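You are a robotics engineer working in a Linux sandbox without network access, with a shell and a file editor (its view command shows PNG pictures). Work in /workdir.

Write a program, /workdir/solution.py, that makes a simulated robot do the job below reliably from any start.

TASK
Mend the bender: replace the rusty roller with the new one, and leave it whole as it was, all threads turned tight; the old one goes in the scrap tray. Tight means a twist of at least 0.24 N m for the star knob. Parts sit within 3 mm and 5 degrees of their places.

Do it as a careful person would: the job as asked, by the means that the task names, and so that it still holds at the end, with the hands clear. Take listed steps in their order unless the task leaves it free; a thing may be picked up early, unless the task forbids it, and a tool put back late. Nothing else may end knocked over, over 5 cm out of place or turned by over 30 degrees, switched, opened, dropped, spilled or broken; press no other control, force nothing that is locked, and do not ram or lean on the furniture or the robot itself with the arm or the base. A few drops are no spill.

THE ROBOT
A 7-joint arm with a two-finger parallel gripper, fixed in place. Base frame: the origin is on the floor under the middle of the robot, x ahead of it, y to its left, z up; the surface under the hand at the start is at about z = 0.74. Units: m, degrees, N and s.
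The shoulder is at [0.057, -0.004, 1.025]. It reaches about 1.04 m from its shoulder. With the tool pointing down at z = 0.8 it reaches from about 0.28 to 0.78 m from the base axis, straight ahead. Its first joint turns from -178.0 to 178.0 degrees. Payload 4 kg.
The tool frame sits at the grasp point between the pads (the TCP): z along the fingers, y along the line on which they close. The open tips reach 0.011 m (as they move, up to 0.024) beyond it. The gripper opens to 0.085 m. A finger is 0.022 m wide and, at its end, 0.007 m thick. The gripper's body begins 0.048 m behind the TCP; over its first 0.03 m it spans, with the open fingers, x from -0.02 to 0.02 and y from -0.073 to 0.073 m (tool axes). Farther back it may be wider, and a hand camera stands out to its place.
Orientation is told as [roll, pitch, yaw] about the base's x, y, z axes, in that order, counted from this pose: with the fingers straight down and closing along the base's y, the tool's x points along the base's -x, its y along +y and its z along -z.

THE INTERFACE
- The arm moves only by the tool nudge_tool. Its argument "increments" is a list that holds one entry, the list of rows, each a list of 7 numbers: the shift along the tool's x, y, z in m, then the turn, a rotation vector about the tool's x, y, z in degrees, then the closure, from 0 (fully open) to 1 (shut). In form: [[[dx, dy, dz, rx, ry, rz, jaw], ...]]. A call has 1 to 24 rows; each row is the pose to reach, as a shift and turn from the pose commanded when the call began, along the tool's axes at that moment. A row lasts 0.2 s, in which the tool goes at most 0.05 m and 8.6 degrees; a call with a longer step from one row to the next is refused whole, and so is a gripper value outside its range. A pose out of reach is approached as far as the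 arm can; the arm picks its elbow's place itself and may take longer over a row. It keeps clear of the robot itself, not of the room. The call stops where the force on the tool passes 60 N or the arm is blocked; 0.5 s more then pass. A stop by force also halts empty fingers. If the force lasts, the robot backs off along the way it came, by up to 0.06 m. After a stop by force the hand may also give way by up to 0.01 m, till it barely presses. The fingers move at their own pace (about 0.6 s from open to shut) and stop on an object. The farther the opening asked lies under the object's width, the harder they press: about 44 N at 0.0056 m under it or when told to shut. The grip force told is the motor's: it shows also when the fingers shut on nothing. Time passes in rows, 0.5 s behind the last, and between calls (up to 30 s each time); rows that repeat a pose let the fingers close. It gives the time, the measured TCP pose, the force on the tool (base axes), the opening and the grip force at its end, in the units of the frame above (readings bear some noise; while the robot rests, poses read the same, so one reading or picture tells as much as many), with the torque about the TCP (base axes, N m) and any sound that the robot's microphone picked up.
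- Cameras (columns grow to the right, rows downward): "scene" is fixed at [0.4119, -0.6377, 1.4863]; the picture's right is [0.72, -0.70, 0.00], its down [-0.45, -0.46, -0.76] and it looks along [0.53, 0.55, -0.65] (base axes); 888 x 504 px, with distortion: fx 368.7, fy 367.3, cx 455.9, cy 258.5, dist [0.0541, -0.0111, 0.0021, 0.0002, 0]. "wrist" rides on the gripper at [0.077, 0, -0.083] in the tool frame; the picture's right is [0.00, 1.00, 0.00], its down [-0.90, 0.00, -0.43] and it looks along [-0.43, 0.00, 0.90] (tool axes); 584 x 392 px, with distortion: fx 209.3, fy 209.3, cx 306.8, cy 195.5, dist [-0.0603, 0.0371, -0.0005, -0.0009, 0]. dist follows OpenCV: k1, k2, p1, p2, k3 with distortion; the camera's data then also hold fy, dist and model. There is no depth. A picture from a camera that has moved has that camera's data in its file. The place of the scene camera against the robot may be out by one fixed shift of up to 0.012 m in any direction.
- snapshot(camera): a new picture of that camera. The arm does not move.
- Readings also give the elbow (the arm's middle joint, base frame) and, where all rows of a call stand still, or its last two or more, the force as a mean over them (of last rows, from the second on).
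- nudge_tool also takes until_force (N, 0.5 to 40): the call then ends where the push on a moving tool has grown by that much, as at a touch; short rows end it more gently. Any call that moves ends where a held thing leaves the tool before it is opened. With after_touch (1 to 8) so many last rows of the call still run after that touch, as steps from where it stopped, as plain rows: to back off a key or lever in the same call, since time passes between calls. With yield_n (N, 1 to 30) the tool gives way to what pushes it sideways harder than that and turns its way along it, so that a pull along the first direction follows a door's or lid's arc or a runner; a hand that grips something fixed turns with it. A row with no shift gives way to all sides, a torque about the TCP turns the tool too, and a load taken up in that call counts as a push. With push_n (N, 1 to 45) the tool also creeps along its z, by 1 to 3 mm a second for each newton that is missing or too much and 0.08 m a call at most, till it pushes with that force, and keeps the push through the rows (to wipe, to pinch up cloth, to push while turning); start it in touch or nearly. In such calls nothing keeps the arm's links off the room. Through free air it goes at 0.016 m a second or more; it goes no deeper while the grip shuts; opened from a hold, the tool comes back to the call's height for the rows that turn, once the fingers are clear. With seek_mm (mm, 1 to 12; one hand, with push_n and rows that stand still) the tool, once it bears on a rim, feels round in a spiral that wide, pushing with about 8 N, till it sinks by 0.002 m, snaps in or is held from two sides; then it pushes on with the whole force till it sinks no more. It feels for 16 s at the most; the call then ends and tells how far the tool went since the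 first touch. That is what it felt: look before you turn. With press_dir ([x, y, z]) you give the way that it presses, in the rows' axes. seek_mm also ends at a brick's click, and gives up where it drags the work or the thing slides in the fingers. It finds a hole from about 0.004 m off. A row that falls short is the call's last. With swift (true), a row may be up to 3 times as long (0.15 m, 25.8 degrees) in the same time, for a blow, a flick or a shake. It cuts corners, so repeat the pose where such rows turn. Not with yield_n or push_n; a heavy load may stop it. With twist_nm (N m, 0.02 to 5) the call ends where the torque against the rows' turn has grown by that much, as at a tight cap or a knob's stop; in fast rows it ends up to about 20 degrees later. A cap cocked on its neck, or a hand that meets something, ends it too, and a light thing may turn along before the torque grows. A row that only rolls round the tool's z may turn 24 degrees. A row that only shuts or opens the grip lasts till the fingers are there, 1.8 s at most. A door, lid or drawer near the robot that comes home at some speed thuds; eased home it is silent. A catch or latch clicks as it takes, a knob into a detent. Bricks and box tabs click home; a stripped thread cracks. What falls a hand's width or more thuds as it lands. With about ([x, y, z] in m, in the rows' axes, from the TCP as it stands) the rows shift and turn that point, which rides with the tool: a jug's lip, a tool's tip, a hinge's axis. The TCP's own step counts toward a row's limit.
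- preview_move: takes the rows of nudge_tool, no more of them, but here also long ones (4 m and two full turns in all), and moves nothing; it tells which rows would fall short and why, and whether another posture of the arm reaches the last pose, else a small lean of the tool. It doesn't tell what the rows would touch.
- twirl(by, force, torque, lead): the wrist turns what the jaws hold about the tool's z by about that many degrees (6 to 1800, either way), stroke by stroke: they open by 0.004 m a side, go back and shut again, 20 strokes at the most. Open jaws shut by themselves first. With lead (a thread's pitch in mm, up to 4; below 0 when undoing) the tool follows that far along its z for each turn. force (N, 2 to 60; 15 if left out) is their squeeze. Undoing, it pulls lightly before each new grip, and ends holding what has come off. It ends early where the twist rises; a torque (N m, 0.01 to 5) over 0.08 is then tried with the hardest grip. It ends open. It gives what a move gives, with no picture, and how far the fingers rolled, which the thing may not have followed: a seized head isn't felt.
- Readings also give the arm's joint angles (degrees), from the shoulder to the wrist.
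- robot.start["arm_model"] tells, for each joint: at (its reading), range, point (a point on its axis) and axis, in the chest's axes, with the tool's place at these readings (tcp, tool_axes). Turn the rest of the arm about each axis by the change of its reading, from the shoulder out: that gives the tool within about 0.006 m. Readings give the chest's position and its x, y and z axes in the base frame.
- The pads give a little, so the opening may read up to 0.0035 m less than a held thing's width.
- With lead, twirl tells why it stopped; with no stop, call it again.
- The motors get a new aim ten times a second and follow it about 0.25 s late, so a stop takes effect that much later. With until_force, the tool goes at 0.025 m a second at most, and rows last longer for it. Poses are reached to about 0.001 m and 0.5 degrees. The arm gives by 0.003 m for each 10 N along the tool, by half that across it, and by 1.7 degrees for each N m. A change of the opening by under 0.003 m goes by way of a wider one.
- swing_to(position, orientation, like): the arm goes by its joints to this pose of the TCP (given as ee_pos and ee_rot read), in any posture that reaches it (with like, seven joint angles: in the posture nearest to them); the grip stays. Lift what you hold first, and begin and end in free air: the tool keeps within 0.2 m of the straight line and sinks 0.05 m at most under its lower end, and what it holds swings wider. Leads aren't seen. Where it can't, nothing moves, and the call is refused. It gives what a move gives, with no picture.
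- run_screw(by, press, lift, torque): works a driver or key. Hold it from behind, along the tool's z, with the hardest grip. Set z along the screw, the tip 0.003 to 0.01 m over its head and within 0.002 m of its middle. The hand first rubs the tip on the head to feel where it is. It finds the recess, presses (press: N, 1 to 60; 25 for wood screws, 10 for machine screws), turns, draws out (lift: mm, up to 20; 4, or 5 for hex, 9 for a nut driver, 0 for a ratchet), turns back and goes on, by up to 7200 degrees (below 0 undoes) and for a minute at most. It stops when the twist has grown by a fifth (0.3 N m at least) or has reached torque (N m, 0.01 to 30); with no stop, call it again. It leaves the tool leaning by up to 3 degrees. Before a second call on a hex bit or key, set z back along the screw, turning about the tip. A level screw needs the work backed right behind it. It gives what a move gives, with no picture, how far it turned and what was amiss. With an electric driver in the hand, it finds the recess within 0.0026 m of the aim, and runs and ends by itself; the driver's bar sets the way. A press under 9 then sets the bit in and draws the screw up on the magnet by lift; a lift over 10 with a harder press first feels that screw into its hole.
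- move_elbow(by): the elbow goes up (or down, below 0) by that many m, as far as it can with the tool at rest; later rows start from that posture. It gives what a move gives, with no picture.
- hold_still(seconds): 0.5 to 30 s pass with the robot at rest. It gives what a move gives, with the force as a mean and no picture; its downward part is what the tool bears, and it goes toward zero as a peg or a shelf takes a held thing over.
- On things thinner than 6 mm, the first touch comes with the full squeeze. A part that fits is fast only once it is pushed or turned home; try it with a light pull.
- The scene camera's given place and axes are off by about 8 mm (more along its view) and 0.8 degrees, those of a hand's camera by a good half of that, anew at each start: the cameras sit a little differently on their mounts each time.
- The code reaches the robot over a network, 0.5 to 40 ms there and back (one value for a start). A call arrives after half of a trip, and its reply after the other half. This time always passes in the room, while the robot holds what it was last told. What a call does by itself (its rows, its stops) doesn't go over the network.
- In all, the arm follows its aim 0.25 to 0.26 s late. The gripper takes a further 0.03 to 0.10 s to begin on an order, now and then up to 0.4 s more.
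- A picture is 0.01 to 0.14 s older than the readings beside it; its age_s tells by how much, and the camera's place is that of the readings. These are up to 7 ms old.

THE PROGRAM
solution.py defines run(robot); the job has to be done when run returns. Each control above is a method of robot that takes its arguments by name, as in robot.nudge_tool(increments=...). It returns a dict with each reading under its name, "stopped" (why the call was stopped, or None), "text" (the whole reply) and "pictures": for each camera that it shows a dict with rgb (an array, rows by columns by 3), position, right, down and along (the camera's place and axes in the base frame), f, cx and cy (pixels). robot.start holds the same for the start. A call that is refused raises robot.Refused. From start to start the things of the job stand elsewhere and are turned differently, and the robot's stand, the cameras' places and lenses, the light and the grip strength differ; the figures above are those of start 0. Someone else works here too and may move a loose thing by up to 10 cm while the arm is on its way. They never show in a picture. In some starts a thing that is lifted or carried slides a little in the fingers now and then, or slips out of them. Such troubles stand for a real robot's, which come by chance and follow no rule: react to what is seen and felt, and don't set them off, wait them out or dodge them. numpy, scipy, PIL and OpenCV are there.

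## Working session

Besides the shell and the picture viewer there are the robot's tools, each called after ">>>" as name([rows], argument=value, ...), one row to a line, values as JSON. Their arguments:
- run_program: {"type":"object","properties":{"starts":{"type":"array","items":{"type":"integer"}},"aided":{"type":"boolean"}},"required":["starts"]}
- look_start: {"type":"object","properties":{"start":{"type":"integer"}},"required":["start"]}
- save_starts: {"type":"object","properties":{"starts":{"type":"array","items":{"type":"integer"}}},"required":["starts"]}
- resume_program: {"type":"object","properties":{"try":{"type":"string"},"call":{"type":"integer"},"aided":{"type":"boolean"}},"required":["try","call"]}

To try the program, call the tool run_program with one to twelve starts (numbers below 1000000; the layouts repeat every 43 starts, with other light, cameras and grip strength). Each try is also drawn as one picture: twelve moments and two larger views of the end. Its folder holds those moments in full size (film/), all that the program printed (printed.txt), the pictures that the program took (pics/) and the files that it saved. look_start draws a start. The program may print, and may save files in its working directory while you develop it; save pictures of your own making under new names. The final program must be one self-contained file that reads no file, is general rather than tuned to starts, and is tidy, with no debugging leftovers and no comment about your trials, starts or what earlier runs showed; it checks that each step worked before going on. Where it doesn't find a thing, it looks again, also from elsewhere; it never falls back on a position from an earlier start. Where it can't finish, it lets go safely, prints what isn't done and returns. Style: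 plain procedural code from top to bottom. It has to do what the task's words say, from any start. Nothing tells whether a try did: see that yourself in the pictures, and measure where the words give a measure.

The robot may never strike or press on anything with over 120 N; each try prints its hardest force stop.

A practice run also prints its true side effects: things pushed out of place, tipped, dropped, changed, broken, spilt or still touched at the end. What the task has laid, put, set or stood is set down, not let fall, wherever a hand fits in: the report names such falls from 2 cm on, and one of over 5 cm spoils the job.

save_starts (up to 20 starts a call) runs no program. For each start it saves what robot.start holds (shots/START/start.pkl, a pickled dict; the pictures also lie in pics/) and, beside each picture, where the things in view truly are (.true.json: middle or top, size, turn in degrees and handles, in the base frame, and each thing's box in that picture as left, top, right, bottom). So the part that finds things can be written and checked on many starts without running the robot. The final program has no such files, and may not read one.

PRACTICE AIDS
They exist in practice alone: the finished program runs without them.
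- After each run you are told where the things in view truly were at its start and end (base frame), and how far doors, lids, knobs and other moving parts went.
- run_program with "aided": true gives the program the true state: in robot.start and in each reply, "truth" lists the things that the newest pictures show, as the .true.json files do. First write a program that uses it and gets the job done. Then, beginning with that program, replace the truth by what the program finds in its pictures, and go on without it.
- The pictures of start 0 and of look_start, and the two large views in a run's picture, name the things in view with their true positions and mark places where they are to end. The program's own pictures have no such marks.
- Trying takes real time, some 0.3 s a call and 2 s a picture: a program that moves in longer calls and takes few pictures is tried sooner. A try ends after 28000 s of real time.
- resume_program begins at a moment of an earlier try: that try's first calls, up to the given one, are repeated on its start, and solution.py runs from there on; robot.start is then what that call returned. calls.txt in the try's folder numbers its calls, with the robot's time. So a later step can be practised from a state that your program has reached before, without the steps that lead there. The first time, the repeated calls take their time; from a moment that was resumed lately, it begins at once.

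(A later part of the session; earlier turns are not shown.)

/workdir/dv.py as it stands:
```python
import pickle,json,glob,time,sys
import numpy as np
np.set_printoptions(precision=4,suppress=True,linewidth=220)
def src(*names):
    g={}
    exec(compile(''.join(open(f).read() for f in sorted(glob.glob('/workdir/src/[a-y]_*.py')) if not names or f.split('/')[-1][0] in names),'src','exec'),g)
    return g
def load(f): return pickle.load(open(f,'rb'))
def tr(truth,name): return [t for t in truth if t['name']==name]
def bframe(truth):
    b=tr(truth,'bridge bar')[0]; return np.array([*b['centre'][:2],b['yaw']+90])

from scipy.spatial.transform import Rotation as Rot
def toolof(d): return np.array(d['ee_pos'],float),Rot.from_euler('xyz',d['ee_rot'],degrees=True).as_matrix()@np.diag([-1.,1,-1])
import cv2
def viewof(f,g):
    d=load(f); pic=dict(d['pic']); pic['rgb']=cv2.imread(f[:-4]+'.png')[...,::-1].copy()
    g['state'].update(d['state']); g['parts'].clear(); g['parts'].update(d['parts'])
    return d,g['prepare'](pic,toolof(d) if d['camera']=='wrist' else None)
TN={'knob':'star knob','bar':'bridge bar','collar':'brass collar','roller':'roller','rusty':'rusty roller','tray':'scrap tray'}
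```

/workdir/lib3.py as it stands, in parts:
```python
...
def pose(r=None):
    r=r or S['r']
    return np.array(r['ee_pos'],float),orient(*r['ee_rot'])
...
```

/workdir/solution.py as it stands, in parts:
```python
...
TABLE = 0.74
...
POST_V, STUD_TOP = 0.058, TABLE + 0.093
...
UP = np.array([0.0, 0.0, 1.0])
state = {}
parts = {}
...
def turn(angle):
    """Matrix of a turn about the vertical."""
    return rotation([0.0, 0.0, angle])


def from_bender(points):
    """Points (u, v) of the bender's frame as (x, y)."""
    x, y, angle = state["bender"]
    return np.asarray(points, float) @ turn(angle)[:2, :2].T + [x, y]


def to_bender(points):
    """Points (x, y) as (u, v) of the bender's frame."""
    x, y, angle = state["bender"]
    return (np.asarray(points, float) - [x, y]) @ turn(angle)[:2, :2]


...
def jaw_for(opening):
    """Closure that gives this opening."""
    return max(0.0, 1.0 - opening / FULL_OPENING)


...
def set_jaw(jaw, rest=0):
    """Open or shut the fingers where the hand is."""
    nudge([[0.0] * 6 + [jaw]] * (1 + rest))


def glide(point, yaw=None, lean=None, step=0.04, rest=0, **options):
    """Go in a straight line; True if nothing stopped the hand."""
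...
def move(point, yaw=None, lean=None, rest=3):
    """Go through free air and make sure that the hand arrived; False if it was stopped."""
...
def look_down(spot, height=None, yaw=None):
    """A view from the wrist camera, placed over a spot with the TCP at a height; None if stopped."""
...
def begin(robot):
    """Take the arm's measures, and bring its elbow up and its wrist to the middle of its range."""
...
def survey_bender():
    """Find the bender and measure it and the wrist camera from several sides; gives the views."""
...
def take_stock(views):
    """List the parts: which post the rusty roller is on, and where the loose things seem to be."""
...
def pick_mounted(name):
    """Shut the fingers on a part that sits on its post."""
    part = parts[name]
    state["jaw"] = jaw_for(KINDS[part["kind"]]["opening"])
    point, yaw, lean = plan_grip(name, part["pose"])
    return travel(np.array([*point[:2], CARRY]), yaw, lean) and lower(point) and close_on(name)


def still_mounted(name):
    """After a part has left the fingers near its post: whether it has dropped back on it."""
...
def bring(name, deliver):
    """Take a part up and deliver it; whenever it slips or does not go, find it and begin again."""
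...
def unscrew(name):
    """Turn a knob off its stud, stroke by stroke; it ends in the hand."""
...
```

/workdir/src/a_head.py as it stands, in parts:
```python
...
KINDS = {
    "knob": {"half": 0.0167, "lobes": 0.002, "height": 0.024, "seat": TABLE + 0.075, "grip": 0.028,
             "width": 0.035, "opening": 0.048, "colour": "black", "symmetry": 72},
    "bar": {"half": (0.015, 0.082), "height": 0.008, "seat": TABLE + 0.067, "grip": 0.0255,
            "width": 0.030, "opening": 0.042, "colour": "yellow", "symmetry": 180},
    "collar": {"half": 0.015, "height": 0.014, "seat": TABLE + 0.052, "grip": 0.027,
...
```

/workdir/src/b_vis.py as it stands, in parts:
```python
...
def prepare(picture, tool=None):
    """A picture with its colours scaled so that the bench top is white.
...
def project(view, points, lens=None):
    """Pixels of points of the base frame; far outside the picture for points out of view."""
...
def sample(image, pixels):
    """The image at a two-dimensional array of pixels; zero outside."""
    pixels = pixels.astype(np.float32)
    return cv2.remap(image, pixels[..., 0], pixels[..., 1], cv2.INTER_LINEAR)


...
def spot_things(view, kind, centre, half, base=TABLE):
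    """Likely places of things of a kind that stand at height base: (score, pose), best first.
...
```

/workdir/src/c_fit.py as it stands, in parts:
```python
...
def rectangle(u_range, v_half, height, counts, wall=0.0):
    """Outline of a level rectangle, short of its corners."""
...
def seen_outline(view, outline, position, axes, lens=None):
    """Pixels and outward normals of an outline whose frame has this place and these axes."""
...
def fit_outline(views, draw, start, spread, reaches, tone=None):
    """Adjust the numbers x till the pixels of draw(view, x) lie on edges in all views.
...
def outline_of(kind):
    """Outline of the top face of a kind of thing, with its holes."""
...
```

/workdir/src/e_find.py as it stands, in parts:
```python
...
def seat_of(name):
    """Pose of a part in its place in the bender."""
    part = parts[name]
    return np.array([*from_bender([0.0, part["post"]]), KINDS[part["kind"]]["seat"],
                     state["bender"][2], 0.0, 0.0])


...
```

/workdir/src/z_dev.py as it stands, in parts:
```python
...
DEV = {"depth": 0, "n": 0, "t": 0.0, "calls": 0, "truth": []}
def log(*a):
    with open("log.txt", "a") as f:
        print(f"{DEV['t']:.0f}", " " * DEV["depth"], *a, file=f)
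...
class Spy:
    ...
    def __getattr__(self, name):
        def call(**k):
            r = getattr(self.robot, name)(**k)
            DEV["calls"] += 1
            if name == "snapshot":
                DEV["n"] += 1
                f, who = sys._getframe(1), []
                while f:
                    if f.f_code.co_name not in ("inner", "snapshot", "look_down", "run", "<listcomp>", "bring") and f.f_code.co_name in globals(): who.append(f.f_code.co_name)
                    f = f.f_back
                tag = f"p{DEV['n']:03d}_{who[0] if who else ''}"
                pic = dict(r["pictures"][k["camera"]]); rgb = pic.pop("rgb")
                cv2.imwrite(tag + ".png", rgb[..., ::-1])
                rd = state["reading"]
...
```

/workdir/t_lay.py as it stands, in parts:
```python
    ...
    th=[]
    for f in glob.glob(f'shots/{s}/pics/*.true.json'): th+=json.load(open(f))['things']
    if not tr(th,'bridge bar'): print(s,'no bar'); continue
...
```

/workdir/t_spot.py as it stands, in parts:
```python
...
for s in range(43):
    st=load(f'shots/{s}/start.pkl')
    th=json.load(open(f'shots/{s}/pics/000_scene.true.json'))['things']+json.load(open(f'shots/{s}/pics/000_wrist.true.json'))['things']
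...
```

View /workdir/v/g.png

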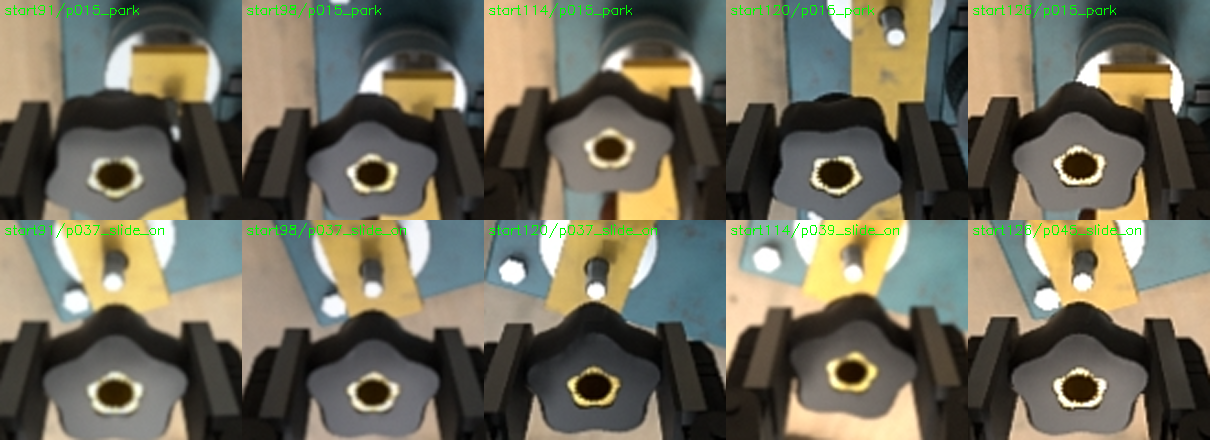

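```bash
cd /workdir && mkdir -p exp && cat > exp/drop.py <<'E'

def run(robot):
    robot = Spy(robot)
    rng = np.random.default_rng(int(robot.start["pictures"]["wrist"]["rgb"].sum()))
    TN = {'knob':'star knob','bar':'bridge bar','collar':'brass collar','roller':'roller','rusty':'rusty roller'}
    def truth_of(name, t):
        others = [p["pose"][:2] for n, p in parts.items() if n != name and p["kind"] == parts[name]["kind"]]
        if parts[name]["kind"] in ("collar", "roller"): others.append(from_bender([0, POST_V]))
        c = [x for x in t if x["name"] == TN[parts[name]["kind"]]]
        for o in others:
            if c:
                k = min(range(len(c)), key=lambda i: np.linalg.norm(c[i]["centre"][:2] - o))
                if np.linalg.norm(c[k]["centre"][:2] - o) < 0.015: c.pop(k)
        return c[0] if c else None
    def drop(name, h, side=(0, 0)):
        p = state["aim"][0].copy()
        glide(p + UP * h, step=0.005, rest=1)
        if np.any(side): glide(state["aim"][0] + [*side, 0], step=0.02)
        set_jaw(jaw_for(0.07), rest=3); state["held"] = None
        move(np.array([*state["aim"][0][:2], TABLE + 0.27]))
        look_down(state["aim"][0][:2], TABLE + 0.27)
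        t = truth_of(name, DEV["truth"])
        if t is None: log("DROP", name, "gone"); return False
        uv = to_bender(t["centre"][:2])
        log("DROP", name, f"h {h:.3f}", np.round(side, 3), "uv", uv.round(3), "z", t["centre"][2], "tilt", t["tilt"], t.get("foot_top_z"))
        parts[name]["pose"][:2] = t["centre"][:2]
        back = np.linalg.norm(uv - [0, parts[name]["post"]]) < 0.003 and t["tilt"] < 4 and t["foot_top_z"][0] < 0.83
        if not back:
            parts[name]["mounted"] = False
            c = np.array(t["centre"][:2]); along = turn(state["bender"][2])[:2, 1]
            for k in (0.0, 0.07): look_down(c + k * along)
        return back
    try:
        begin(robot); take_stock(survey_bender())
        for knob in ("first knob", "second knob"):
            unscrew(knob)
            glide(state["aim"][0] - 0.005 * UP, step=0.005)
            for k in range(3):
                if not drop(knob, rng.uniform(0.018, 0.045)): break
                still_mounted(knob); pick_mounted(knob)
            else: bring(knob, park)
        pick_mounted("bar")
        if drop("bar", rng.uniform(0.028, 0.05)):
            bring("bar", park)
            pick_mounted("collar"); drop("collar", 0.07, turn(rng.uniform(90, 270))[:2, 0] * rng.uniform(0.005, 0.1))
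            pick_mounted("rusty roller"); drop("rusty roller", 0.1, turn(rng.uniform(120, 300))[:2, 0] * rng.uniform(0.01, 0.12))
    except Exception:
        log(traceback.format_exc()); print(traceback.format_exc()[-300:])
E
sed -i 's/^                DEV\["n"\] += 1/                DEV["n"] += 1; DEV["truth"] = r.get("truth")/' src/z_dev.py; cat src/[a-z]_*.py exp/drop.py > solution.py; python3 -c "import solution"
```

```text
(no output)
```

>>> run_program(starts=[129,130,131,132,133,135,137,138,139,140], aided=true)

```text
start 129: the program ran to its end; ended at 515 s after 297 calls; force stops 0; side effects: rr worn was dropped, not set down; picture: runs/019_start129/film.png
truly, at the start (base frame, m): roller middle [0.688, 0.083, 0.776], turned -90.0 degrees; brass collar middle [0.688, 0.083, 0.799], turned -90.0 degrees; roller middle [0.58, 0.256, 0.756], turned -32.0 degrees; brass collar middle [0.688, -0.033, 0.799], turned -90.0 degrees; bridge bar middle [0.688, 0.025, 0.811], turned -90.0 degrees; star knob middle [0.688, 0.083, 0.827], turned -90.0 degrees; star knob middle [0.688, -0.033, 0.827], turned -90.0 degrees; rusty roller middle [0.688, -0.033, 0.776], turned -90.0 degrees; scrap tray top [0.698, -0.305, 0.744], turned -90.0 degrees; bender crank middle [0.769, 0.054, 0.823], turned to 0.0 degrees (shut 0.0, open 360.0)
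truly, at the end (base frame, m): roller middle [0.688, 0.083, 0.776], turned -90.0 degrees; brass collar middle [0.688, 0.083, 0.799], turned -90.0 degrees; roller middle [0.58, 0.256, 0.756], turned -32.0 degrees; brass collar middle [0.659, 0.001, 0.759], turned -90.0 degrees; bridge bar middle [0.498, 0.025, 0.744], turned -90.0 degrees; star knob middle [0.568, 0.165, 0.752], turned -72.0 degrees; star knob middle [0.568, -0.125, 0.752], turned -69.0 degrees; rusty roller middle [0.661, -0.144, 0.756], turned -86.0 degrees; scrap tray top [0.698, -0.305, 0.744], turned -90.0 degrees; scrap tray middle [0.698, -0.305, 0.757], turned -90.0 degrees; bender crank middle [0.769, 0.054, 0.823], turned to 0.0 degrees (shut 0.0, open 360.0); bender leaflet middle [0.941, -0.293, 0.873], turned -87.0 degrees
truly, parts that move: bender crank turns from 0 (shut) to 360 (open) degrees: 0 at the start, 0 to 0 on the way, 0 at the end

start 130: the program ran to its end; ended at 509 s after 294 calls; force stops 0; side effects: rr worn was dropped, not set down; picture: runs/019_start130/film.png
truly, at the start (base frame, m): roller middle [0.638, 0.083, 0.776], turned -90.0 degrees; brass collar middle [0.638, 0.083, 0.799], turned -90.0 degrees; roller middle [0.44, 0.086, 0.756], turned 116.0 degrees; brass collar middle [0.638, -0.033, 0.799], turned -90.0 degrees; bridge bar middle [0.638, 0.025, 0.811], turned -90.0 degrees; star knob middle [0.638, 0.083, 0.827], turned -90.0 degrees; star knob middle [0.638, -0.033, 0.827], turned -90.0 degrees; rusty roller middle [0.638, -0.033, 0.776], turned -90.0 degrees; scrap tray top [0.648, -0.305, 0.744], turned -90.0 degrees; scrap tray middle [0.648, -0.305, 0.757], turned -90.0 degrees; bender crank middle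 [0.719, 0.054, 0.823], turned to 0.0 degrees (shut 0.0, open 360.0)
truly, at the end (base frame, m): roller middle [0.638, 0.083, 0.776], turned -90.0 degrees; brass collar middle [0.638, 0.083, 0.799], turned -90.0 degrees; roller middle [0.44, 0.086, 0.756], turned 116.0 degrees; brass collar middle [0.563, -0.028, 0.747], turned 112.0 degrees; bridge bar middle [0.528, 0.024, 0.744], turned -90.0 degrees; star knob middle [0.518, 0.174, 0.752], turned -72.0 degrees; star knob middle [0.37, -0.007, 0.757], turned 81.0 degrees; rusty roller middle [0.595, 0.042, 0.768], turned -95.0 degrees; scrap tray top [0.648, -0.305, 0.744], turned -90.0 degrees; bender crank middle [0.719, 0.054, 0.823], turned to 0.0 degrees (shut 0.0, open 360.0); scrap tray middle [0.648, -0.305, 0.757], turned -90.0 degrees; bender leaflet middle [0.97, -0.144, 0.873], turned -88.0 degrees
truly, parts that move: bender crank turns from 0 (shut) to 360 (open) degrees: 0 at the start, 0 to 0 on the way, 0 at the end

start 131: the program ran to its end; ended at 585 s after 309 calls; force stops 0; side effects: none; picture: runs/019_start131/film.png
truly, at the start (base frame, m): roller middle [0.638, 0.083, 0.776], turned -90.0 degrees; roller middle [0.57, 0.226, 0.756], turned -134.0 degrees; brass collar middle [0.638, -0.033, 0.799], turned -90.0 degrees; bridge bar middle [0.638, 0.025, 0.811], turned -90.0 degrees; star knob middle [0.638, 0.083, 0.827], turned -90.0 degrees; star knob middle [0.638, -0.033, 0.827], turned -90.0 degrees; rusty roller middle [0.638, -0.033, 0.776], turned -90.0 degrees; scrap tray top [0.648, -0.305, 0.744], turned -90.0 degrees
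truly, at the end (base frame, m): roller middle [0.638, 0.083, 0.776], turned -90.0 degrees; brass collar middle [0.638, 0.083, 0.799], turned -90.0 degrees; roller middle [0.57, 0.226, 0.756], turned -134.0 degrees; brass collar middle [0.638, -0.033, 0.799], turned -87.0 degrees; bridge bar middle [0.629, 0.033, 0.762], turned -46.0 degrees; star knob middle [0.508, 0.165, 0.752], turned -72.0 degrees; star knob middle [0.519, -0.126, 0.752], turned -72.0 degrees; rusty roller middle [0.638, -0.033, 0.776], turned -87.0 degrees; scrap tray top [0.648, -0.305, 0.744], turned -90.0 degrees
truly, parts that move: bender crank turns from 0 (shut) to 360 (open) degrees: 0 at the start, 0 to 0 on the way, -0 at the end
^^^^^^
  File "solution.py", line 809, in pick_loose
    above = locate(name)
  File "solution.py", line 1140, in inner
    try: r = fn(*a, **k)
             ~~^^^^^^^^^
  File "solution.py", line 691, in locate
    raise RuntimeError(f"the {name} was not found")
RuntimeError: the bar was not found

start 132: the program ran to its end; ended at 523 s after 300 calls; force stops 0; side effects: none; picture: runs/019_start132/film.png
truly, at the start (base frame, m): roller middle [0.638, 0.133, 0.776], turned -90.0 degrees; brass collar middle [0.638, 0.133, 0.799], turned -90.0 degrees; roller middle [0.628, 0.269, 0.756], turned 177.0 degrees; brass collar middle [0.638, 0.017, 0.799], turned -90.0 degrees; bridge bar middle [0.638, 0.075, 0.811], turned -90.0 degrees; star knob middle [0.638, 0.133, 0.827], turned -90.0 degrees; star knob middle [0.638, 0.017, 0.827], turned -90.0 degrees; rusty roller middle [0.638, 0.017, 0.776], turned -90.0 degrees; scrap tray top [0.648, -0.255, 0.744], turned -90.0 degrees; bender crank middle [0.719, 0.104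, 0.823], turned to 0.0 degrees (shut 0.0, open 360.0)
truly, at the end (base frame, m): roller middle [0.628, 0.269, 0.756], turned 177.0 degrees; brass collar middle [0.501, 0.033, 0.755], turned -146.0 degrees; bridge bar middle [0.508, 0.076, 0.744], turned -90.0 degrees; star knob middle [0.519, 0.226, 0.752], turned -72.0 degrees; star knob middle [0.519, -0.074, 0.752], turned -63.0 degrees; rusty roller middle [0.56, -0.105, 0.756], turned -38.0 degrees; scrap tray top [0.648, -0.255, 0.744], turned -90.0 degrees; scrap tray middle [0.648, -0.255, 0.757], turned -90.0 degrees; bender crank middle [0.719, 0.104, 0.823], turned to 0.0 degrees (shut 0.0, open 360.0); bender leaflet middle [0.862, -0.288, 0.873], turned -84.0 degrees
truly, parts that move: bender crank turns from 0 (shut) to 360 (open) degrees: 0 at the start, 0 to 0 on the way, 0 at the end

start 133: the program ran to its end; ended at 528 s after 256 calls; force stops 0; side effects: none; picture: runs/019_start133/film.png
truly, at the start (base frame, m): roller middle [0.638, 0.133, 0.776], turned -90.0 degrees; brass collar middle [0.638, 0.133, 0.799], turned -90.0 degrees; roller middle [0.541, 0.397, 0.756], turned -98.0 degrees; brass collar middle [0.638, 0.017, 0.799], turned -90.0 degrees; bridge bar middle [0.638, 0.075, 0.811], turned -90.0 degrees; star knob middle [0.638, 0.133, 0.827], turned -90.0 degrees; star knob middle [0.638, 0.017, 0.827], turned -90.0 degrees; rusty roller middle [0.638, 0.017, 0.776], turned -90.0 degrees; scrap tray top [0.648, -0.255, 0.744], turned -90.0 degrees
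truly, at the end (base frame, m): roller middle [0.638, 0.133, 0.776], turned -90.0 degrees; brass collar middle [0.638, 0.133, 0.799], turned -90.0 degrees; roller middle [0.541, 0.397, 0.756], turned -98.0 degrees; brass collar middle [0.638, 0.017, 0.799], turned -90.0 degrees; bridge bar middle [0.617, 0.065, 0.769], turned -26.0 degrees; star knob middle [0.518, 0.225, 0.752], turned -72.0 degrees; star knob middle [0.809, -0.279, 0.752], turned -80.0 degrees; rusty roller middle [0.638, 0.017, 0.776], turned -90.0 degrees; scrap tray top [0.648, -0.255, 0.744], turned -90.0 degrees
truly, parts that move: bender crank turns from 0 (shut) to 360 (open) degrees: 0 at the start, 0 to 0 on the way, -0 at the end
^^^^^^
  File "solution.py", line 809, in pick_loose
    above = locate(name)
  File "solution.py", line 1140, in inner
    try: r = fn(*a, **k)
             ~~^^^^^^^^^
  File "solution.py", line 691, in locate
    raise RuntimeError(f"the {name} was not found")
RuntimeError: the bar was not found

start 135: the program ran to its end; ended at 485 s after 285 calls; force stops 0; side effects: none; picture: runs/019_start135/film.png
truly, at the start (base frame, m): roller middle [0.638, 0.083, 0.776], turned -90.0 degrees; brass collar middle [0.638, 0.083, 0.799], turned -90.0 degrees; roller middle [0.528, 0.133, 0.756], turned -44.0 degrees; brass collar middle [0.638, -0.033, 0.799], turned -90.0 degrees; bridge bar middle [0.638, 0.025, 0.811], turned -90.0 degrees; star knob middle [0.638, 0.083, 0.827], turned -90.0 degrees; star knob middle [0.638, -0.033, 0.827], turned -90.0 degrees; rusty roller middle [0.638, -0.033, 0.776], turned -90.0 degrees; scrap tray top [0.648, -0.305, 0.744], turned -90.0 degrees; scrap tray middle [0.648, -0.305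, 0.757], turned -90.0 degrees
truly, at the end (base frame, m): roller middle [0.638, 0.083, 0.776], turned -90.0 degrees; brass collar middle [0.638, 0.083, 0.799], turned -90.0 degrees; roller middle [0.528, 0.133, 0.756], turned -44.0 degrees; brass collar middle [0.638, -0.033, 0.799], turned -90.0 degrees; bridge bar middle [0.638, 0.025, 0.811], turned -90.0 degrees; star knob middle [0.638, 0.083, 0.831], turned -85.0 degrees; star knob middle [0.519, -0.124, 0.752], turned -71.0 degrees; rusty roller middle [0.638, -0.033, 0.776], turned -90.0 degrees; scrap tray top [0.648, -0.305, 0.744], turned -90.0 degrees
truly, parts that move: bender crank turns from 0 (shut) to 360 (open) degrees: 0 at the start, 0 to 0 on the way, 0 at the end
 File "solution.py", line 809, in pick_loose
    above = locate(name)
  File "solution.py", line 1140, in inner
    try: r = fn(*a, **k)
             ~~^^^^^^^^^
  File "solution.py", line 691, in locate
    raise RuntimeError(f"the {name} was not found")
RuntimeError: the second knob was not found

start 137: the program ran to its end; ended at 557 s after 302 calls; force stops 0; side effects: rr worn was dropped, not set down; picture: runs/019_start137/film.png
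truly, at the start (base frame, m): roller middle [0.688, 0.133, 0.776], turned -90.0 degrees; brass collar middle [0.688, 0.133, 0.799], turned -90.0 degrees; roller middle [0.659, 0.327, 0.756], turned 82.0 degrees; brass collar middle [0.688, 0.017, 0.799], turned -90.0 degrees; bridge bar middle [0.688, 0.075, 0.811], turned -90.0 degrees; star knob middle [0.688, 0.133, 0.827], turned -90.0 degrees; star knob middle [0.688, 0.017, 0.827], turned -90.0 degrees; rusty roller middle [0.688, 0.017, 0.776], turned -90.0 degrees; scrap tray top [0.698, -0.255, 0.744], turned -90.0 degrees
truly, at the end (base frame, m): roller middle [0.688, 0.133, 0.776], turned -90.0 degrees; roller middle [0.659, 0.327, 0.756], turned 82.0 degrees; brass collar middle [0.646, 0.012, 0.759], turned -90.0 degrees; bridge bar middle [0.558, 0.075, 0.744], turned -89.0 degrees; star knob middle [0.569, 0.225, 0.752], turned -72.0 degrees; star knob middle [0.559, -0.073, 0.752], turned 142.0 degrees; rusty roller middle [0.592, -0.107, 0.756], turned 14.0 degrees; scrap tray top [0.698, -0.255, 0.744], turned -90.0 degrees; scrap tray middle [0.698, -0.255, 0.757], turned -90.0 degrees; bender crank middle [0.769, 0.104, 0.823], turned to 0.0 degrees (shut 0.0, open 360.0); bender leaflet middle [0.971, -0.216, 0.873], turned -88.0 degrees
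truly, parts that move: bender crank turns from 0 (shut) to 360 (open) degrees: 0 at the start, 0 to 0 on the way, 0 at the end

start 138: the program ran to its end; ended at 465 s after 256 calls; force stops 0; side effects: rr collar1 on the floor; picture: runs/019_start138/film.png
truly, at the start (base frame, m): roller middle [0.638, 0.183, 0.776], turned -90.0 degrees; brass collar middle [0.638, 0.183, 0.799], turned -90.0 degrees; roller middle [0.59, 0.313, 0.756], turned 92.0 degrees; brass collar middle [0.638, 0.067, 0.799], turned -90.0 degrees; bridge bar middle [0.638, 0.125, 0.811], turned -90.0 degrees; star knob middle [0.638, 0.183, 0.827], turned -90.0 degrees; star knob middle [0.638, 0.067, 0.827], turned -90.0 degrees; rusty roller middle [0.638, 0.067, 0.776], turned -90.0 degrees; scrap tray top [0.648, -0.205, 0.744], turned -90.0 degrees; bender crank middle [0.719, 0.154, 0.823], turned to 0.0 degrees (shut 0.0, open 360.0)
truly, at the end (base frame, m): roller middle [0.638, 0.183, 0.776], turned -90.0 degrees; brass collar middle [0.638, 0.183, 0.799], turned -90.0 degrees; roller middle [0.59, 0.313, 0.756], turned 92.0 degrees; bridge bar middle [0.509, 0.125, 0.744], turned 90.0 degrees; star knob middle [0.508, 0.276, 0.752], turned -72.0 degrees; star knob middle [0.513, 0.184, 0.76], turned 85.0 degrees; rusty roller middle [0.638, 0.067, 0.776], turned -90.0 degrees; scrap tray top [0.648, -0.205, 0.744], turned -90.0 degrees
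truly, parts that move: bender crank turns from 0 (shut) to 360 (open) degrees: 0 at the start, 0 to 0 on the way, 0 at the end
else None
                         ~~~~~~^^^^^^^^^^^^^^^^^^
  File "solution.py", line 480, in travel
    return move(point, yaw, lean)
  File "solution.py", line 455, in move
    raise RuntimeError("the arm does not reach where it has to go")
RuntimeError: the arm does not reach where it has to go

start 139: the program ran to its end; ended at 516 s after 300 calls; force stops 0; side effects: rr worn was dropped, not set down; picture: runs/019_start139/film.png
truly, at the start (base frame, m): roller middle [0.638, 0.083, 0.776], turned -90.0 degrees; brass collar middle [0.638, 0.083, 0.799], turned -90.0 degrees; roller middle [0.687, 0.212, 0.756], turned 71.0 degrees; brass collar middle [0.638, -0.033, 0.799], turned -90.0 degrees; bridge bar middle [0.638, 0.025, 0.811], turned -90.0 degrees; star knob middle [0.638, 0.083, 0.827], turned -90.0 degrees; star knob middle [0.638, -0.033, 0.827], turned -90.0 degrees; rusty roller middle [0.638, -0.033, 0.776], turned -90.0 degrees; scrap tray top [0.648, -0.305, 0.744], turned -90.0 degrees; bender crank middle [0.719, 0.054, 0.823], turned to 0.0 degrees (shut 0.0, open 360.0)
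truly, at the end (base frame, m): roller middle [0.638, 0.083, 0.776], turned -90.0 degrees; brass collar middle [0.638, 0.083, 0.799], turned -90.0 degrees; roller middle [0.687, 0.212, 0.756], turned 71.0 degrees; brass collar middle [0.483, -0.067, 0.747], turned -151.0 degrees; bridge bar middle [0.509, 0.026, 0.744], turned -90.0 degrees; star knob middle [0.519, 0.174, 0.752], turned -72.0 degrees; star knob middle [0.517, -0.124, 0.752], turned -71.0 degrees; rusty roller middle [0.546, -0.02, 0.766], turned -66.0 degrees; scrap tray top [0.648, -0.305, 0.744], turned -90.0 degrees; bender crank middle [0.719, 0.054, 0.823], turned to 0.0 degrees (shut 0.0, open 360.0); scrap tray middle [0.648, -0.305, 0.757], turned -90.0 degrees; bender leaflet middle [0.861, -0.166, 0.873], turned -98.0 degrees
truly, parts that move: bender crank turns from 0 (shut) to 360 (open) degrees: 0 at the start, 0 to 0 on the way, 0 at the end

start 140: the program ran to its end; ended at 532 s after 304 calls; force stops 0; side effects: rr worn was dropped, not set down; picture: runs/019_start140/film.png
truly, at the start (base frame, m): roller middle [0.638, 0.033, 0.776], turned -90.0 degrees; brass collar middle [0.638, 0.033, 0.799], turned -90.0 degrees; roller middle [0.672, 0.234, 0.756], turned 114.0 degrees; bridge bar middle [0.638, -0.025, 0.811], turned -90.0 degrees; star knob middle [0.638, 0.033, 0.827], turned -90.0 degrees; star knob middle [0.638, -0.083, 0.827], turned -90.0 degrees; rusty roller middle [0.638, -0.083, 0.776], turned -90.0 degrees; scrap tray top [0.648, -0.355, 0.744], turned -90.0 degrees; scrap tray middle [0.648, -0.355, 0.757], turned -90.0 degrees
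truly, at the end (base frame, m): roller middle [0.638, 0.033, 0.776], turned -90.0 degrees; brass collar middle [0.638, 0.033, 0.799], turned -90.0 degrees; roller middle [0.672, 0.234, 0.756], turned 114.0 degrees; brass collar middle [0.466, -0.197, 0.747], turned -81.0 degrees; bridge bar middle [0.508, -0.024, 0.744], turned -90.0 degrees; star knob middle [0.518, 0.125, 0.752], turned -72.0 degrees; star knob middle [0.713, -0.114, 0.767], turned -44.0 degrees; rusty roller middle [0.498, 0.0, 0.764], turned -85.0 degrees; bender crank middle [0.719, 0.004, 0.823], turned to -0.0 degrees (shut 0.0, open 360.0); scrap tray middle [0.648, -0.355, 0.757], turned -90.0 degrees
truly, parts that move: bender crank turns from 0 (shut) to 360 (open) degrees: 0 at the start, 0 to 0 on the way, -0 at the end
```

```bash
cd /workdir; for r in runs/019_*; do echo ${r:5}; grep DROP $r/log.txt | sed 's/  */ /g; s/DROP//; s/\[0 0\]//' | awk '!/tilt [0-3] \[0.82/ && !/tilt 0 \[0.807/' ; grep -c "tilt [0-3] \[0.8[02]" $r/log.txt; grep -h "left the tool" $r/log.txt | sed 's/  */ /g' | cut -c1-100 | head -2; done
```

```text
019_start129
485  collar h 0.070 [-0.028 0.034] uv [-0.029 -0.024] z 0.759 tilt 0 [0.752, 0.766]
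510  rusty roller h 0.100 [-0.027 -0.112] uv [-0.027 -0.169] z 0.756 tilt 0 [0.74, 0.772]
7
019_start130
219  first knob h 0.025  uv [-0.268 -0.032] z 0.757 tilt 90 [0.74, 0.774]
474  collar h 0.070 [-0.051 0.021] uv [-0.075 -0.053] z 0.747 tilt 0 [0.74, 0.754]
504  rusty roller h 0.100 [-0.044 0.071] uv [-0.043 0.017] z 0.768 tilt 0 [0.752, 0.784]
6
019_start131
7
454 .256 20 [0.6129, -0.0236, 0.8919] [1.3, -0.4, -115.2] F [-0.3, -0.5, -0.7] Tz 0.0 w 0.0002 j [-7
455 .257 2 [0.613, -0.0232, 0.892] [1.2, -0.4, -115.1] F [-0.35, -0.16, -0.21] Tz -0.05 w 0.0002 j [
019_start132
492  collar h 0.070 [-0.011 0.001] uv [-0.137 -0.042] z 0.755 tilt 180 [0.748, 0.762]
518  rusty roller h 0.100 [ 0.01 -0.041] uv [-0.078 -0.18 ] z 0.756 tilt 0 [0.74, 0.772]
7
019_start133
188  first knob h 0.038  uv [ 0.002 -0.06 ] z 0.839 tilt 19 [0.819, 0.858]
4
421 .222 20 [0.6122, 0.032, 0.8927] [1.1, -0.3, -115.0] F [0.3, -0.8, 0.6] Tz 0.02 w 0.0 j [-66, 26]
019_start135
381  second knob h 0.038  uv [-0. 0.058] z 0.831 tilt 0 [0.819, 0.843]
397  second knob h 0.022  uv [-0. 0.058] z 0.831 tilt 0 [0.819, 0.843]
4
406 .229 5 [0.6382, 0.0851, 0.8956] [0.6, 0.1, -103.8] F [5.93, 0.62, -12.98] Tz 0.01 w 0.0001 j [-7
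019_start137
522  collar h 0.070 [-0.043 -0.004] uv [-0.042 -0.063] z 0.759 tilt 0 [0.752, 0.766]
552  rusty roller h 0.100 [-0.045 -0.056] uv [-0.096 -0.182] z 0.756 tilt 180 [0.74, 0.772]
7
019_start138
183  first knob h 0.026  uv [ 0.003 -0.057] z 0.838 tilt 18 [0.82, 0.857]
452  collar h 0.070 [-0.007 -0.011] uv [-2.613 0.141] z 0.015 tilt 90 [-0.005, 0.035]
4
019_start139
486  collar h 0.070 [-0.033 -0.035] uv [-0.092 -0.102] z 0.755 tilt 90 [0.737, 0.774]
511  rusty roller h 0.100 [-0.019 0.011] uv [-0.092 -0.045] z 0.766 tilt 90 [0.729, 0.803]
7
019_start140
200  first knob h 0.036  uv [ 0.003 -0.056] z 0.839 tilt 23 [0.818, 0.859]
500  collar h 0.070 [-0.054 -0.058] uv [-0.172 -0.171] z 0.747 tilt 0 [0.74, 0.754]
527  rusty roller h 0.100 [-0.073 0.082] uv [-0.14 0.026] z 0.764 tilt 0 [0.748, 0.78]
5
431 .234 20 [0.6124, -0.0649, 0.8926] [1.1, 0.2, -114.4] F [-0.1, -0.2, -0.2] Tz 0.03 w 0.0 j [-68, 
```

```bash
cd /workdir && cat > show.sh <<'E'
#!/bin/sh
awk -v a=$2 -v b=$3 '$1>=a && $1<=b' runs/$1/log.txt | grep -v '> \|let_go' | sed 's/  */ /g; s/; the commanded pose.*//; s/, as far along.*//; s/until_force/uf/' | cut -c1-${4:-200}; echo
E
chmod +x show.sh; ./show.sh 019_start131 425 456; ./show.sh 019_start140 412 431 | grep -v PIC
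```

```text
426 .242 12 {'uf': 4.0} [0.6378, -0.0076, 0.8324] [-0.1, -0.2, -90.1] F [-0.5, 0.0, 0.3] Tz -0.03 w 0.0414 j [-70, 53] 
427 .243 1 [0.6378, -0.0077, 0.8325] [-0.1, -0.2, -90.1] F [-0.2, 0.32, -0.07] Tz -0.01 w 0.03 j [-70, 53] 
427 < close_on bar = True
427 < pick_mounted bar = True
430 .244 10 [0.6387, -0.0082, 0.8765] [-0.1, 0.0, -90.1] F [0.5, 0.3, -3.2] Tz -0.03 w 0.03 j [-72, 55] 
431 .245 4 [0.6387, -0.0082, 0.8764] [-0.1, 0.0, -90.1] F [-0.21, 0.05, -0.43] Tz 0.0 w 0.0695 j [-71, 55] 
433 .246 7 [0.6379, -0.0087, 1.0103] [-0.1, 0.0, -90.1] F [-0.1, -0.06, 0.57] Tz 0.03 w 0.0695 j [-76, 62] 
435 .247 5 [0.6391, -0.0864, 1.0106] [0.0, 0.0, -89.9] F [-0.07, -0.51, 0.08] Tz -0.02 w 0.0695 j [-76, 70] 
436 .248 1 [0.6391, -0.0863, 1.0107] [0.0, 0.0, -89.9] F [-0.1, 0.04, 0.16] Tz 0.01 w 0.0695 j [-76, 70] 
436 PIC p028_ 
436 DROP bar h 0.044 [0 0] uv [-0. 0.001] z 0.811 tilt 0 [0.807, 0.815]
436 < plan_grip bar = [[0.6379, 0.059, 0.8325],-269.9,[-0.0, -0.0, -0.0]]
440 .250 20 [0.6386, 0.0414, 0.9064] [0.0, -0.1, 113.5] F [0.1, 0.0, -0.3] Tz 0.02 w 0.0418 j [-45, -92] 
442 .251 6 [0.6378, 0.0599, 0.8902] [0.1, -0.2, 90.3] F [-0.04, 0.0, -0.07] Tz 0.0 w 0.0418 j [-38, -115] 
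445 .252 12 {'uf': 4.0} [0.6375, 0.0594, 0.8323] [0.2, -0.2, 90.3] F [0.5, -0.7, -0.2] Tz -0.02 w 0.0418 j [-36, -117] 
446 .253 1 [0.6377, 0.0595, 0.8326] [0.2, -0.2, 90.3] F [-0.07, 0.1, 0.15] Tz 0.02 w 0.03 j [-36, -117] 
446 < close_on bar = True
446 < pick_mounted bar = True
448 .254 8 {'uf': 15.0} [0.6385, 0.0599, 0.8708] [0.2, 0.0, 90.3] F [0.1, 0.4, -3.2] Tz -0.02 w 0.03 j [-38, -116] 
449 .255 4 [0.6381, 0.0594, 0.8899] [0.2, 0.0, 90.3] F [-0.06, 0.33, -2.36] Tz 0.0 w 0.03 j [-38, -115] 
449 < lift bar = True
449 < free_spot bar = [0.5081, 0.0146]
454 .256 20 [0.6129, -0.0236, 0.8919] [1.3, -0.4, -115.2] F [-0.3, -0.5, -0.7] Tz 0.0 w 0.0002 j [-72, 29] stopped in row 20: the held thing left the tool
455 .257 2 [0.613, -0.0232, 0.892] [1.2, -0.4, -115.1] F [-0.35, -0.16, -0.21] Tz -0.05 w 0.0002 j [-72, 29] stopped in row 1: the held thing left the tool
455 < park bar = False
456 .258 1 [0.613, -0.0232, 0.892] [1.2, -0.4, -115.1] F [0.17, 0.12, 0.2] Tz 0.0 w 0.0416 j [-72, 29] 

412 .226 1 [0.6379, -0.069, 1.0101] [0.2, 0.1, -90.0] F [-0.07, -0.06, -0.1] Tz -0.03 w 0.0696 j [-72, 69] 
412 DROP bar h 0.047 [0 0] uv [-0.001 0. ] z 0.811 tilt 0 [0.807, 0.815]
412 < plan_grip bar = [[0.6369, 0.008, 0.8325],-269.9,[0.0, 0.0, 0.0]]
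417 .228 20 [0.6374, -0.0022, 0.9053] [0.2, -0.1, 113.7] F [-0.4, 0.0, -0.1] Tz -0.01 w 0.0417 j [-41, -86] 
419 .229 6 [0.6372, 0.0076, 0.8907] [0.3, -0.1, 90.2] F [0.34, -0.04, -0.24] Tz -0.01 w 0.0417 j [-34, -108] 
422 .230 12 {'uf': 4.0} [0.6368, 0.0078, 0.8321] [0.4, -0.1, 90.2] F [0.1, -1.3, -0.7] Tz 0.03 w 0.0417 j [-32, -110] 
422 .231 1 [0.6371, 0.0077, 0.8319] [0.3, -0.1, 90.2] F [0.57, -0.36, 0.14] Tz 0.03 w 0.0299 j [-32, -110] 
422 < close_on bar = True
422 < pick_mounted bar = True
425 .232 8 {'uf': 15.0} [0.6359, 0.0072, 0.8691] [0.2, 0.2, 90.2] F [0.4, 1.0, -3.3] Tz 0.01 w 0.0299 j [-34, -109] 
426 .233 4 [0.6373, 0.0073, 0.8887] [0.2, 0.2, 90.1] F [0.02, -0.04, -2.72] Tz 0.02 w 0.0299 j [-34, -108] 
426 < lift bar = True
426 < free_spot bar = [0.5079, -0.0255]
431 .234 20 [0.6124, -0.0649, 0.8926] [1.1, 0.2, -114.4] F [-0.1, -0.2, -0.2] Tz 0.03 w 0.0 j [-68, 36] stopped in row 20: the held thing left the tool
```

```bash
cd /workdir && cat > zoomat.py <<'E'
from dv import *
g=src(); globals().update(g)
# zoomat.py run:name:n ... -> crops round tilted things in the pictures
ims=[]
for a in sys.argv[1:]:
    run,name,nums=a.split(':')
    for n in nums.split(','):
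        f=glob.glob(f'runs/{run}/p{int(n):03d}_*.pkl')[0]; d,v=viewof(f,g)
        t=max(tr(d['truth'],TN[name]),key=lambda t:t['tilt']); px=project(v,np.array([t['centre']],float))[0]
        im=cv2.getRectSubPix(v['picture']['rgb'][...,::-1].copy(),(76,76),tuple(map(float,px))); im=cv2.resize(im,None,fx=3,fy=3,interpolation=cv2.INTER_CUBIC)
        cv2.putText(im,f"{run[9:]} {n} t{t['tilt']}",(4,14),0,0.45,(0,255,0),1); ims.append(im)
while len(ims)%6: ims.append(ims[0]*0)
cv2.imwrite('v/g.png',np.vstack([np.hstack(ims[i:i+6]) for i in range(0,len(ims),6)]))
E
for r in 130 133 138 139 140; do grep -A8 "DROP.*tilt \(90\|19\|18\|23\)" runs/019_start$r/log.txt | grep -o "DROP [a-z]* [a-z]*\|PIC p[0-9]*" | tr '\n' ' '; echo; done
```

```text
DROP first knob PIC p017 PIC p018 
DROP first knob PIC p013 PIC p014 
DROP first knob PIC p013 PIC p014 DROP collar h 
DROP collar h PIC p031 PIC p032 DROP rusty roller PIC p034 PIC p035 
DROP first knob PIC p015 PIC p016 
```

```bash
cd /workdir && python3 zoomat.py 019_start130:knob:17,18 019_start133:knob:13,14 019_start140:knob:15,16 019_start139:collar:31,32 019_start139:rusty:34,35 019_start138:knob:13,14; for r in 130 133 138 140; do python3 - <<E
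from dv import *
for f in sorted(glob.glob('runs/019_start$r/p*.pkl'))[::-1]:
    t=[t for t in tr(load(f)['truth'],'star knob') if t['tilt']>25]
    if t: print(f,t[0]); break
E
done
```

```text
runs/019_start130/p035_.pkl {'name': 'star knob', 'centre': [0.37, -0.007, 0.757], 'size': [0.036, 0.034, 0.024], 'yaw': 81.0, 'tilt': 90, 'foot_top_z': [0.74, 0.774]}
runs/019_start133/p034_search_views.pkl {'name': 'star knob', 'centre': [0.809, -0.279, 0.752], 'size': [0.036, 0.034, 0.024], 'yaw': -80.0, 'tilt': 180, 'foot_top_z': [0.74, 0.764]}
runs/019_start140/p038_.pkl {'name': 'star knob', 'centre': [0.713, -0.114, 0.767], 'size': [0.036, 0.034, 0.024], 'yaw': -44.0, 'tilt': 59, 'foot_top_z': [0.746, 0.788]}
```

View /workdir/v/g.png

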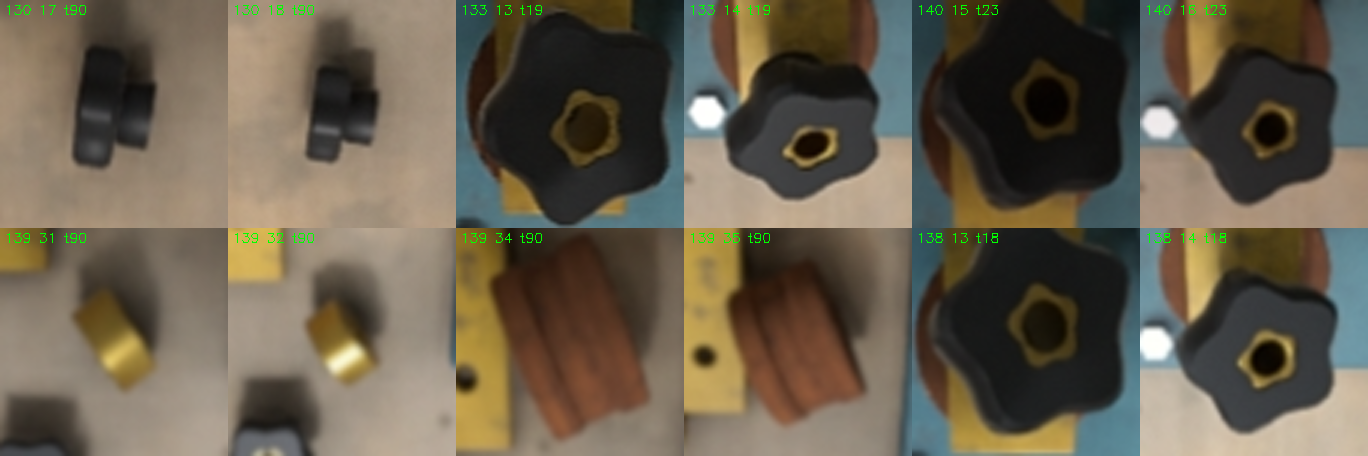

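```bash
cd /workdir && grep -h -B2 '< tighten' runs/018_*/log.txt | grep -o 'Tz [0-9.]* w 0.03[0-9]*' | awk '{printf "%s/%s ",$2,$4}'; echo; grep -ho "{'[a-z ]*': '[^}]*}" runs/01[789]_*/log.txt | sed 's/[0-9.]\+/N/g' | sort | uniq -c | sort -rn | head -8 | cut -c1-220; cat > t_home.py <<'E'
from dv import *
g=src(); globals().update(g)
KINDS['collar']['half']=0.01455; KINDS['roller']['half']=0.0257
import builtins
res={}
for r in sorted(glob.glob('runs/01[78]_*')):
    fs=sorted(glob.glob(r+'/p*_is_home.pkl'))
    names=['first knob','second knob','new roller','collar','bar','first knob','second knob']
    for k in range(len(fs)//2):
        vs=[viewof(f,g)[1] for f in fs[2*k:2*k+2]]; name=names[k]; kind=parts[name]['kind']; seat=seat_of(name)
        sp=spot_things(vs[1],kind,seat,0.012,seat[2]); guess=sp[0][1]
        o=outline_of(kind); o=o[:48] if kind in('roller','collar') else o[:64]
        x,s=fit_outline(vs,lambda view,x:seen_outline(view,o,x[:3],turn(x[3])),guess[:4],[.003,.003,.004,5],(5,3,2))
        res.setdefault(kind,[]).append([*(1000*(x[:3]-seat[:3])),sp[0][0],*s])
for k,r in res.items(): r=np.array(r); print(k,len(r),'\n min',r.min(0).round(2),'\n max',r.max(0).round(2))
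E
python3 t_home.py
```

```text
0.46/0.0358 0.57/0.0353 0.42/0.0358 0.5/0.0347 0.46/0.0357 0.55/0.0357 0.49/0.034 0.49/0.0355 0.43/0.0344 0.47/0.0343 0.5/0.0344 0.59/0.0343 0.47/0.036 0.54/0.0338 0.57/0.0359 0.81/0.0346 0.49/0.0345 0.5/0.0347 0.47/0.0352 0.5/0.0349 0.67/0.0343 0.56/0.034 0.47/0.0354 0.67/0.0342 
     12 {'heard': 'thud'}
      1 {'heard': 'thud, thud'}
knob 60 
 min [-0.27 -0.8  -1.51  0.49  0.55  0.63] 
 max [1.31 0.9  0.72 0.8  0.88 1.  ]
roller 14 
 min [-0.17 -0.71  0.46  0.66  1.    0.65] 
 max [1.58 1.37 3.39 0.93 1.   0.81]
collar 14 
 min [-0.44 -0.38  1.76  0.83  0.52  0.67] 
 max [1.71 0.83 2.68 0.95 0.85 0.92]
bar 14 
 min [-0.4  -0.97 -0.17  0.85  0.91  0.66] 
 max [1.11 1.53 1.15 0.92 0.98 0.72]
```

```bash
cd /workdir && for r in runs/01[789]_*; do grep -o 'spot_bender = \[[0-9.]*' $r/log.txt | sed 's/.*\[//' | cut -c1-4 | tr '\n' '/'; grep 'calibrate' $r/log.txt | sed 's/.*\],\[//; s/\]\]//' | python3 -c "import sys,numpy as np; a=np.array(eval(sys.stdin.read())); print(round(a.min(),2),round(np.median(a),2),end=' | ')"; done; echo; sed -n '/> unscrew first/,/< unscrew first/p' runs/018_start91/log.txt | grep '\.[0-9]* [0-9]' | sed 's/  */ /g' | cut -c1-110 | tail -11; cat > t_edge.py <<'E'
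from dv import *
g=src(); globals().update(g)
ims=[]
for s in range(43):
    st=load(f'shots/{s}/start.pkl'); th=[]
    for f in glob.glob(f'shots/{s}/pics/*.true.json'): th+=json.load(open(f))['things']
    state['bender']=bframe(th); v=prepare(st['pictures']['scene'])
    uv=np.stack(np.meshgrid(np.arange(0.15,-0.45,-0.005),np.arange(0.45,-0.45,-0.005),indexing='ij'),-1)
    xy=from_bender(uv); im=sample(v['picture']['rgb'],project(v,np.dstack([xy,np.full(xy.shape[:2],TABLE)])))[...,::-1].copy()
    cv2.rectangle(im,(30,52),(150,72),(0,0,255),1); cv2.putText(im,str(s),(2,12),0,0.4,(0,255,0),1); ims.append(im)
while len(ims)%8: ims.append(ims[0]*0)
cv2.imwrite('v/g.png',np.vstack([np.hstack(ims[i:i+8]) for i in range(0,len(ims),8)]))
E
python3 t_edge.py
```

```text
0.36/0.50/0.53 0.88 | 0.40/0.52/0.54 0.87 | 0.35/0.5/0.58 0.86 | 0.37/0.47/0.5 0.88 | 0.35/0.49/0.53 0.87 | 0.37/0.46/0.5 0.85 | 0.39/0.49/0.54 0.86 | 0.36/0.46/0.54 0.87 | 0.35/0.48/0.53 0.88 | 0.36/0.50/0.55 0.88 | 0.39/0.50/0.42 0.88 | 0.33/0.50/0.54 0.86 | 0.51/0.48/0.55 0.85 | 0.36/0.48/0.51 0.87 | 0.34/0.50/0.52 0.84 | 0.31/0.47/0.57 0.84 | 0.35/0.48/0.52 0.88 | 0.36/0.49/0.58 0.87 | 0.33/0.48/0.53 0.88 | 0.37/0.50/0.55 0.89 | 0.41/0.50/0.58 0.87 | 0.32/0.51/0.53 0.87 | 0.37/0.46/0.52 0.9 | 0.37/0.49/0.52 0.87 | 0.34/0.49/0.57 0.89 | 0.33/0.48/0.52 0.84 | 
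164 .80 3 [0.638, 0.0668, 0.8506] [0.1, 0.1, -71.8] F [1.23, -2.05, -7.36] Tz 0.0 w 0.0356 j [-71, 65] 
167 .81 11 [0.6372, 0.0673, 0.8497] [-0.1, 0.2, 71.9] F [0.3, 0.1, 0.4] Tz 0.01 w 0.0484 j [76, -77] 
169 .82 1 [0.6378, 0.0667, 0.8499] [0.0, 0.1, 71.9] F [0.38, 0.13, 0.1] Tz 0.03 w 0.0359 j [76, -77] 
172 .83 9 [0.6379, 0.0673, 0.8503] [0.3, -0.2, -71.7] F [-0.7, 0.8, 2.6] Tz -0.05 w 0.0359 j [-72, 65] 
173 .84 1 [0.6379, 0.0674, 0.8503] [0.3, -0.2, -71.8] F [2.1, 1.1, 0.1] Tz 0.01 w 0.0359 j [-71, 65] 
174 .85 3 [0.638, 0.0674, 0.8503] [0.2, -0.2, -71.9] F [1.02, 0.76, -8.4] Tz 0.04 w 0.0359 j [-71, 65] 
178 .86 11 [0.6375, 0.0674, 0.8502] [-0.1, 0.2, 72.0] F [0.1, -0.5, -0.8] Tz 0.05 w 0.0482 j [76, -76] 
179 .87 1 [0.638, 0.067, 0.8502] [-0.1, 0.2, 72.0] F [2.44, -0.27, 0.08] Tz 0.0 w 0.0359 j [76, -76] 
182 .88 9 [0.638, 0.0668, 0.852] [0.0, 0.0, -71.9] F [-0.3, 0.2, 0.3] Tz 0.02 w 0.0359 j [-72, 65] 
183 .89 1 [0.638, 0.0668, 0.8508] [0.0, 0.0, -72.0] F [-0.7, 0.9, -0.4] Tz 0.0 w 0.0359 j [-71, 65] 
184 .90 3 [0.6386, 0.0676, 0.8561] [0.0, -0.1, -72.0] F [-0.33, 0.04, -0.26] Tz -0.01 w 0.0359 j [-71, 65] 
```

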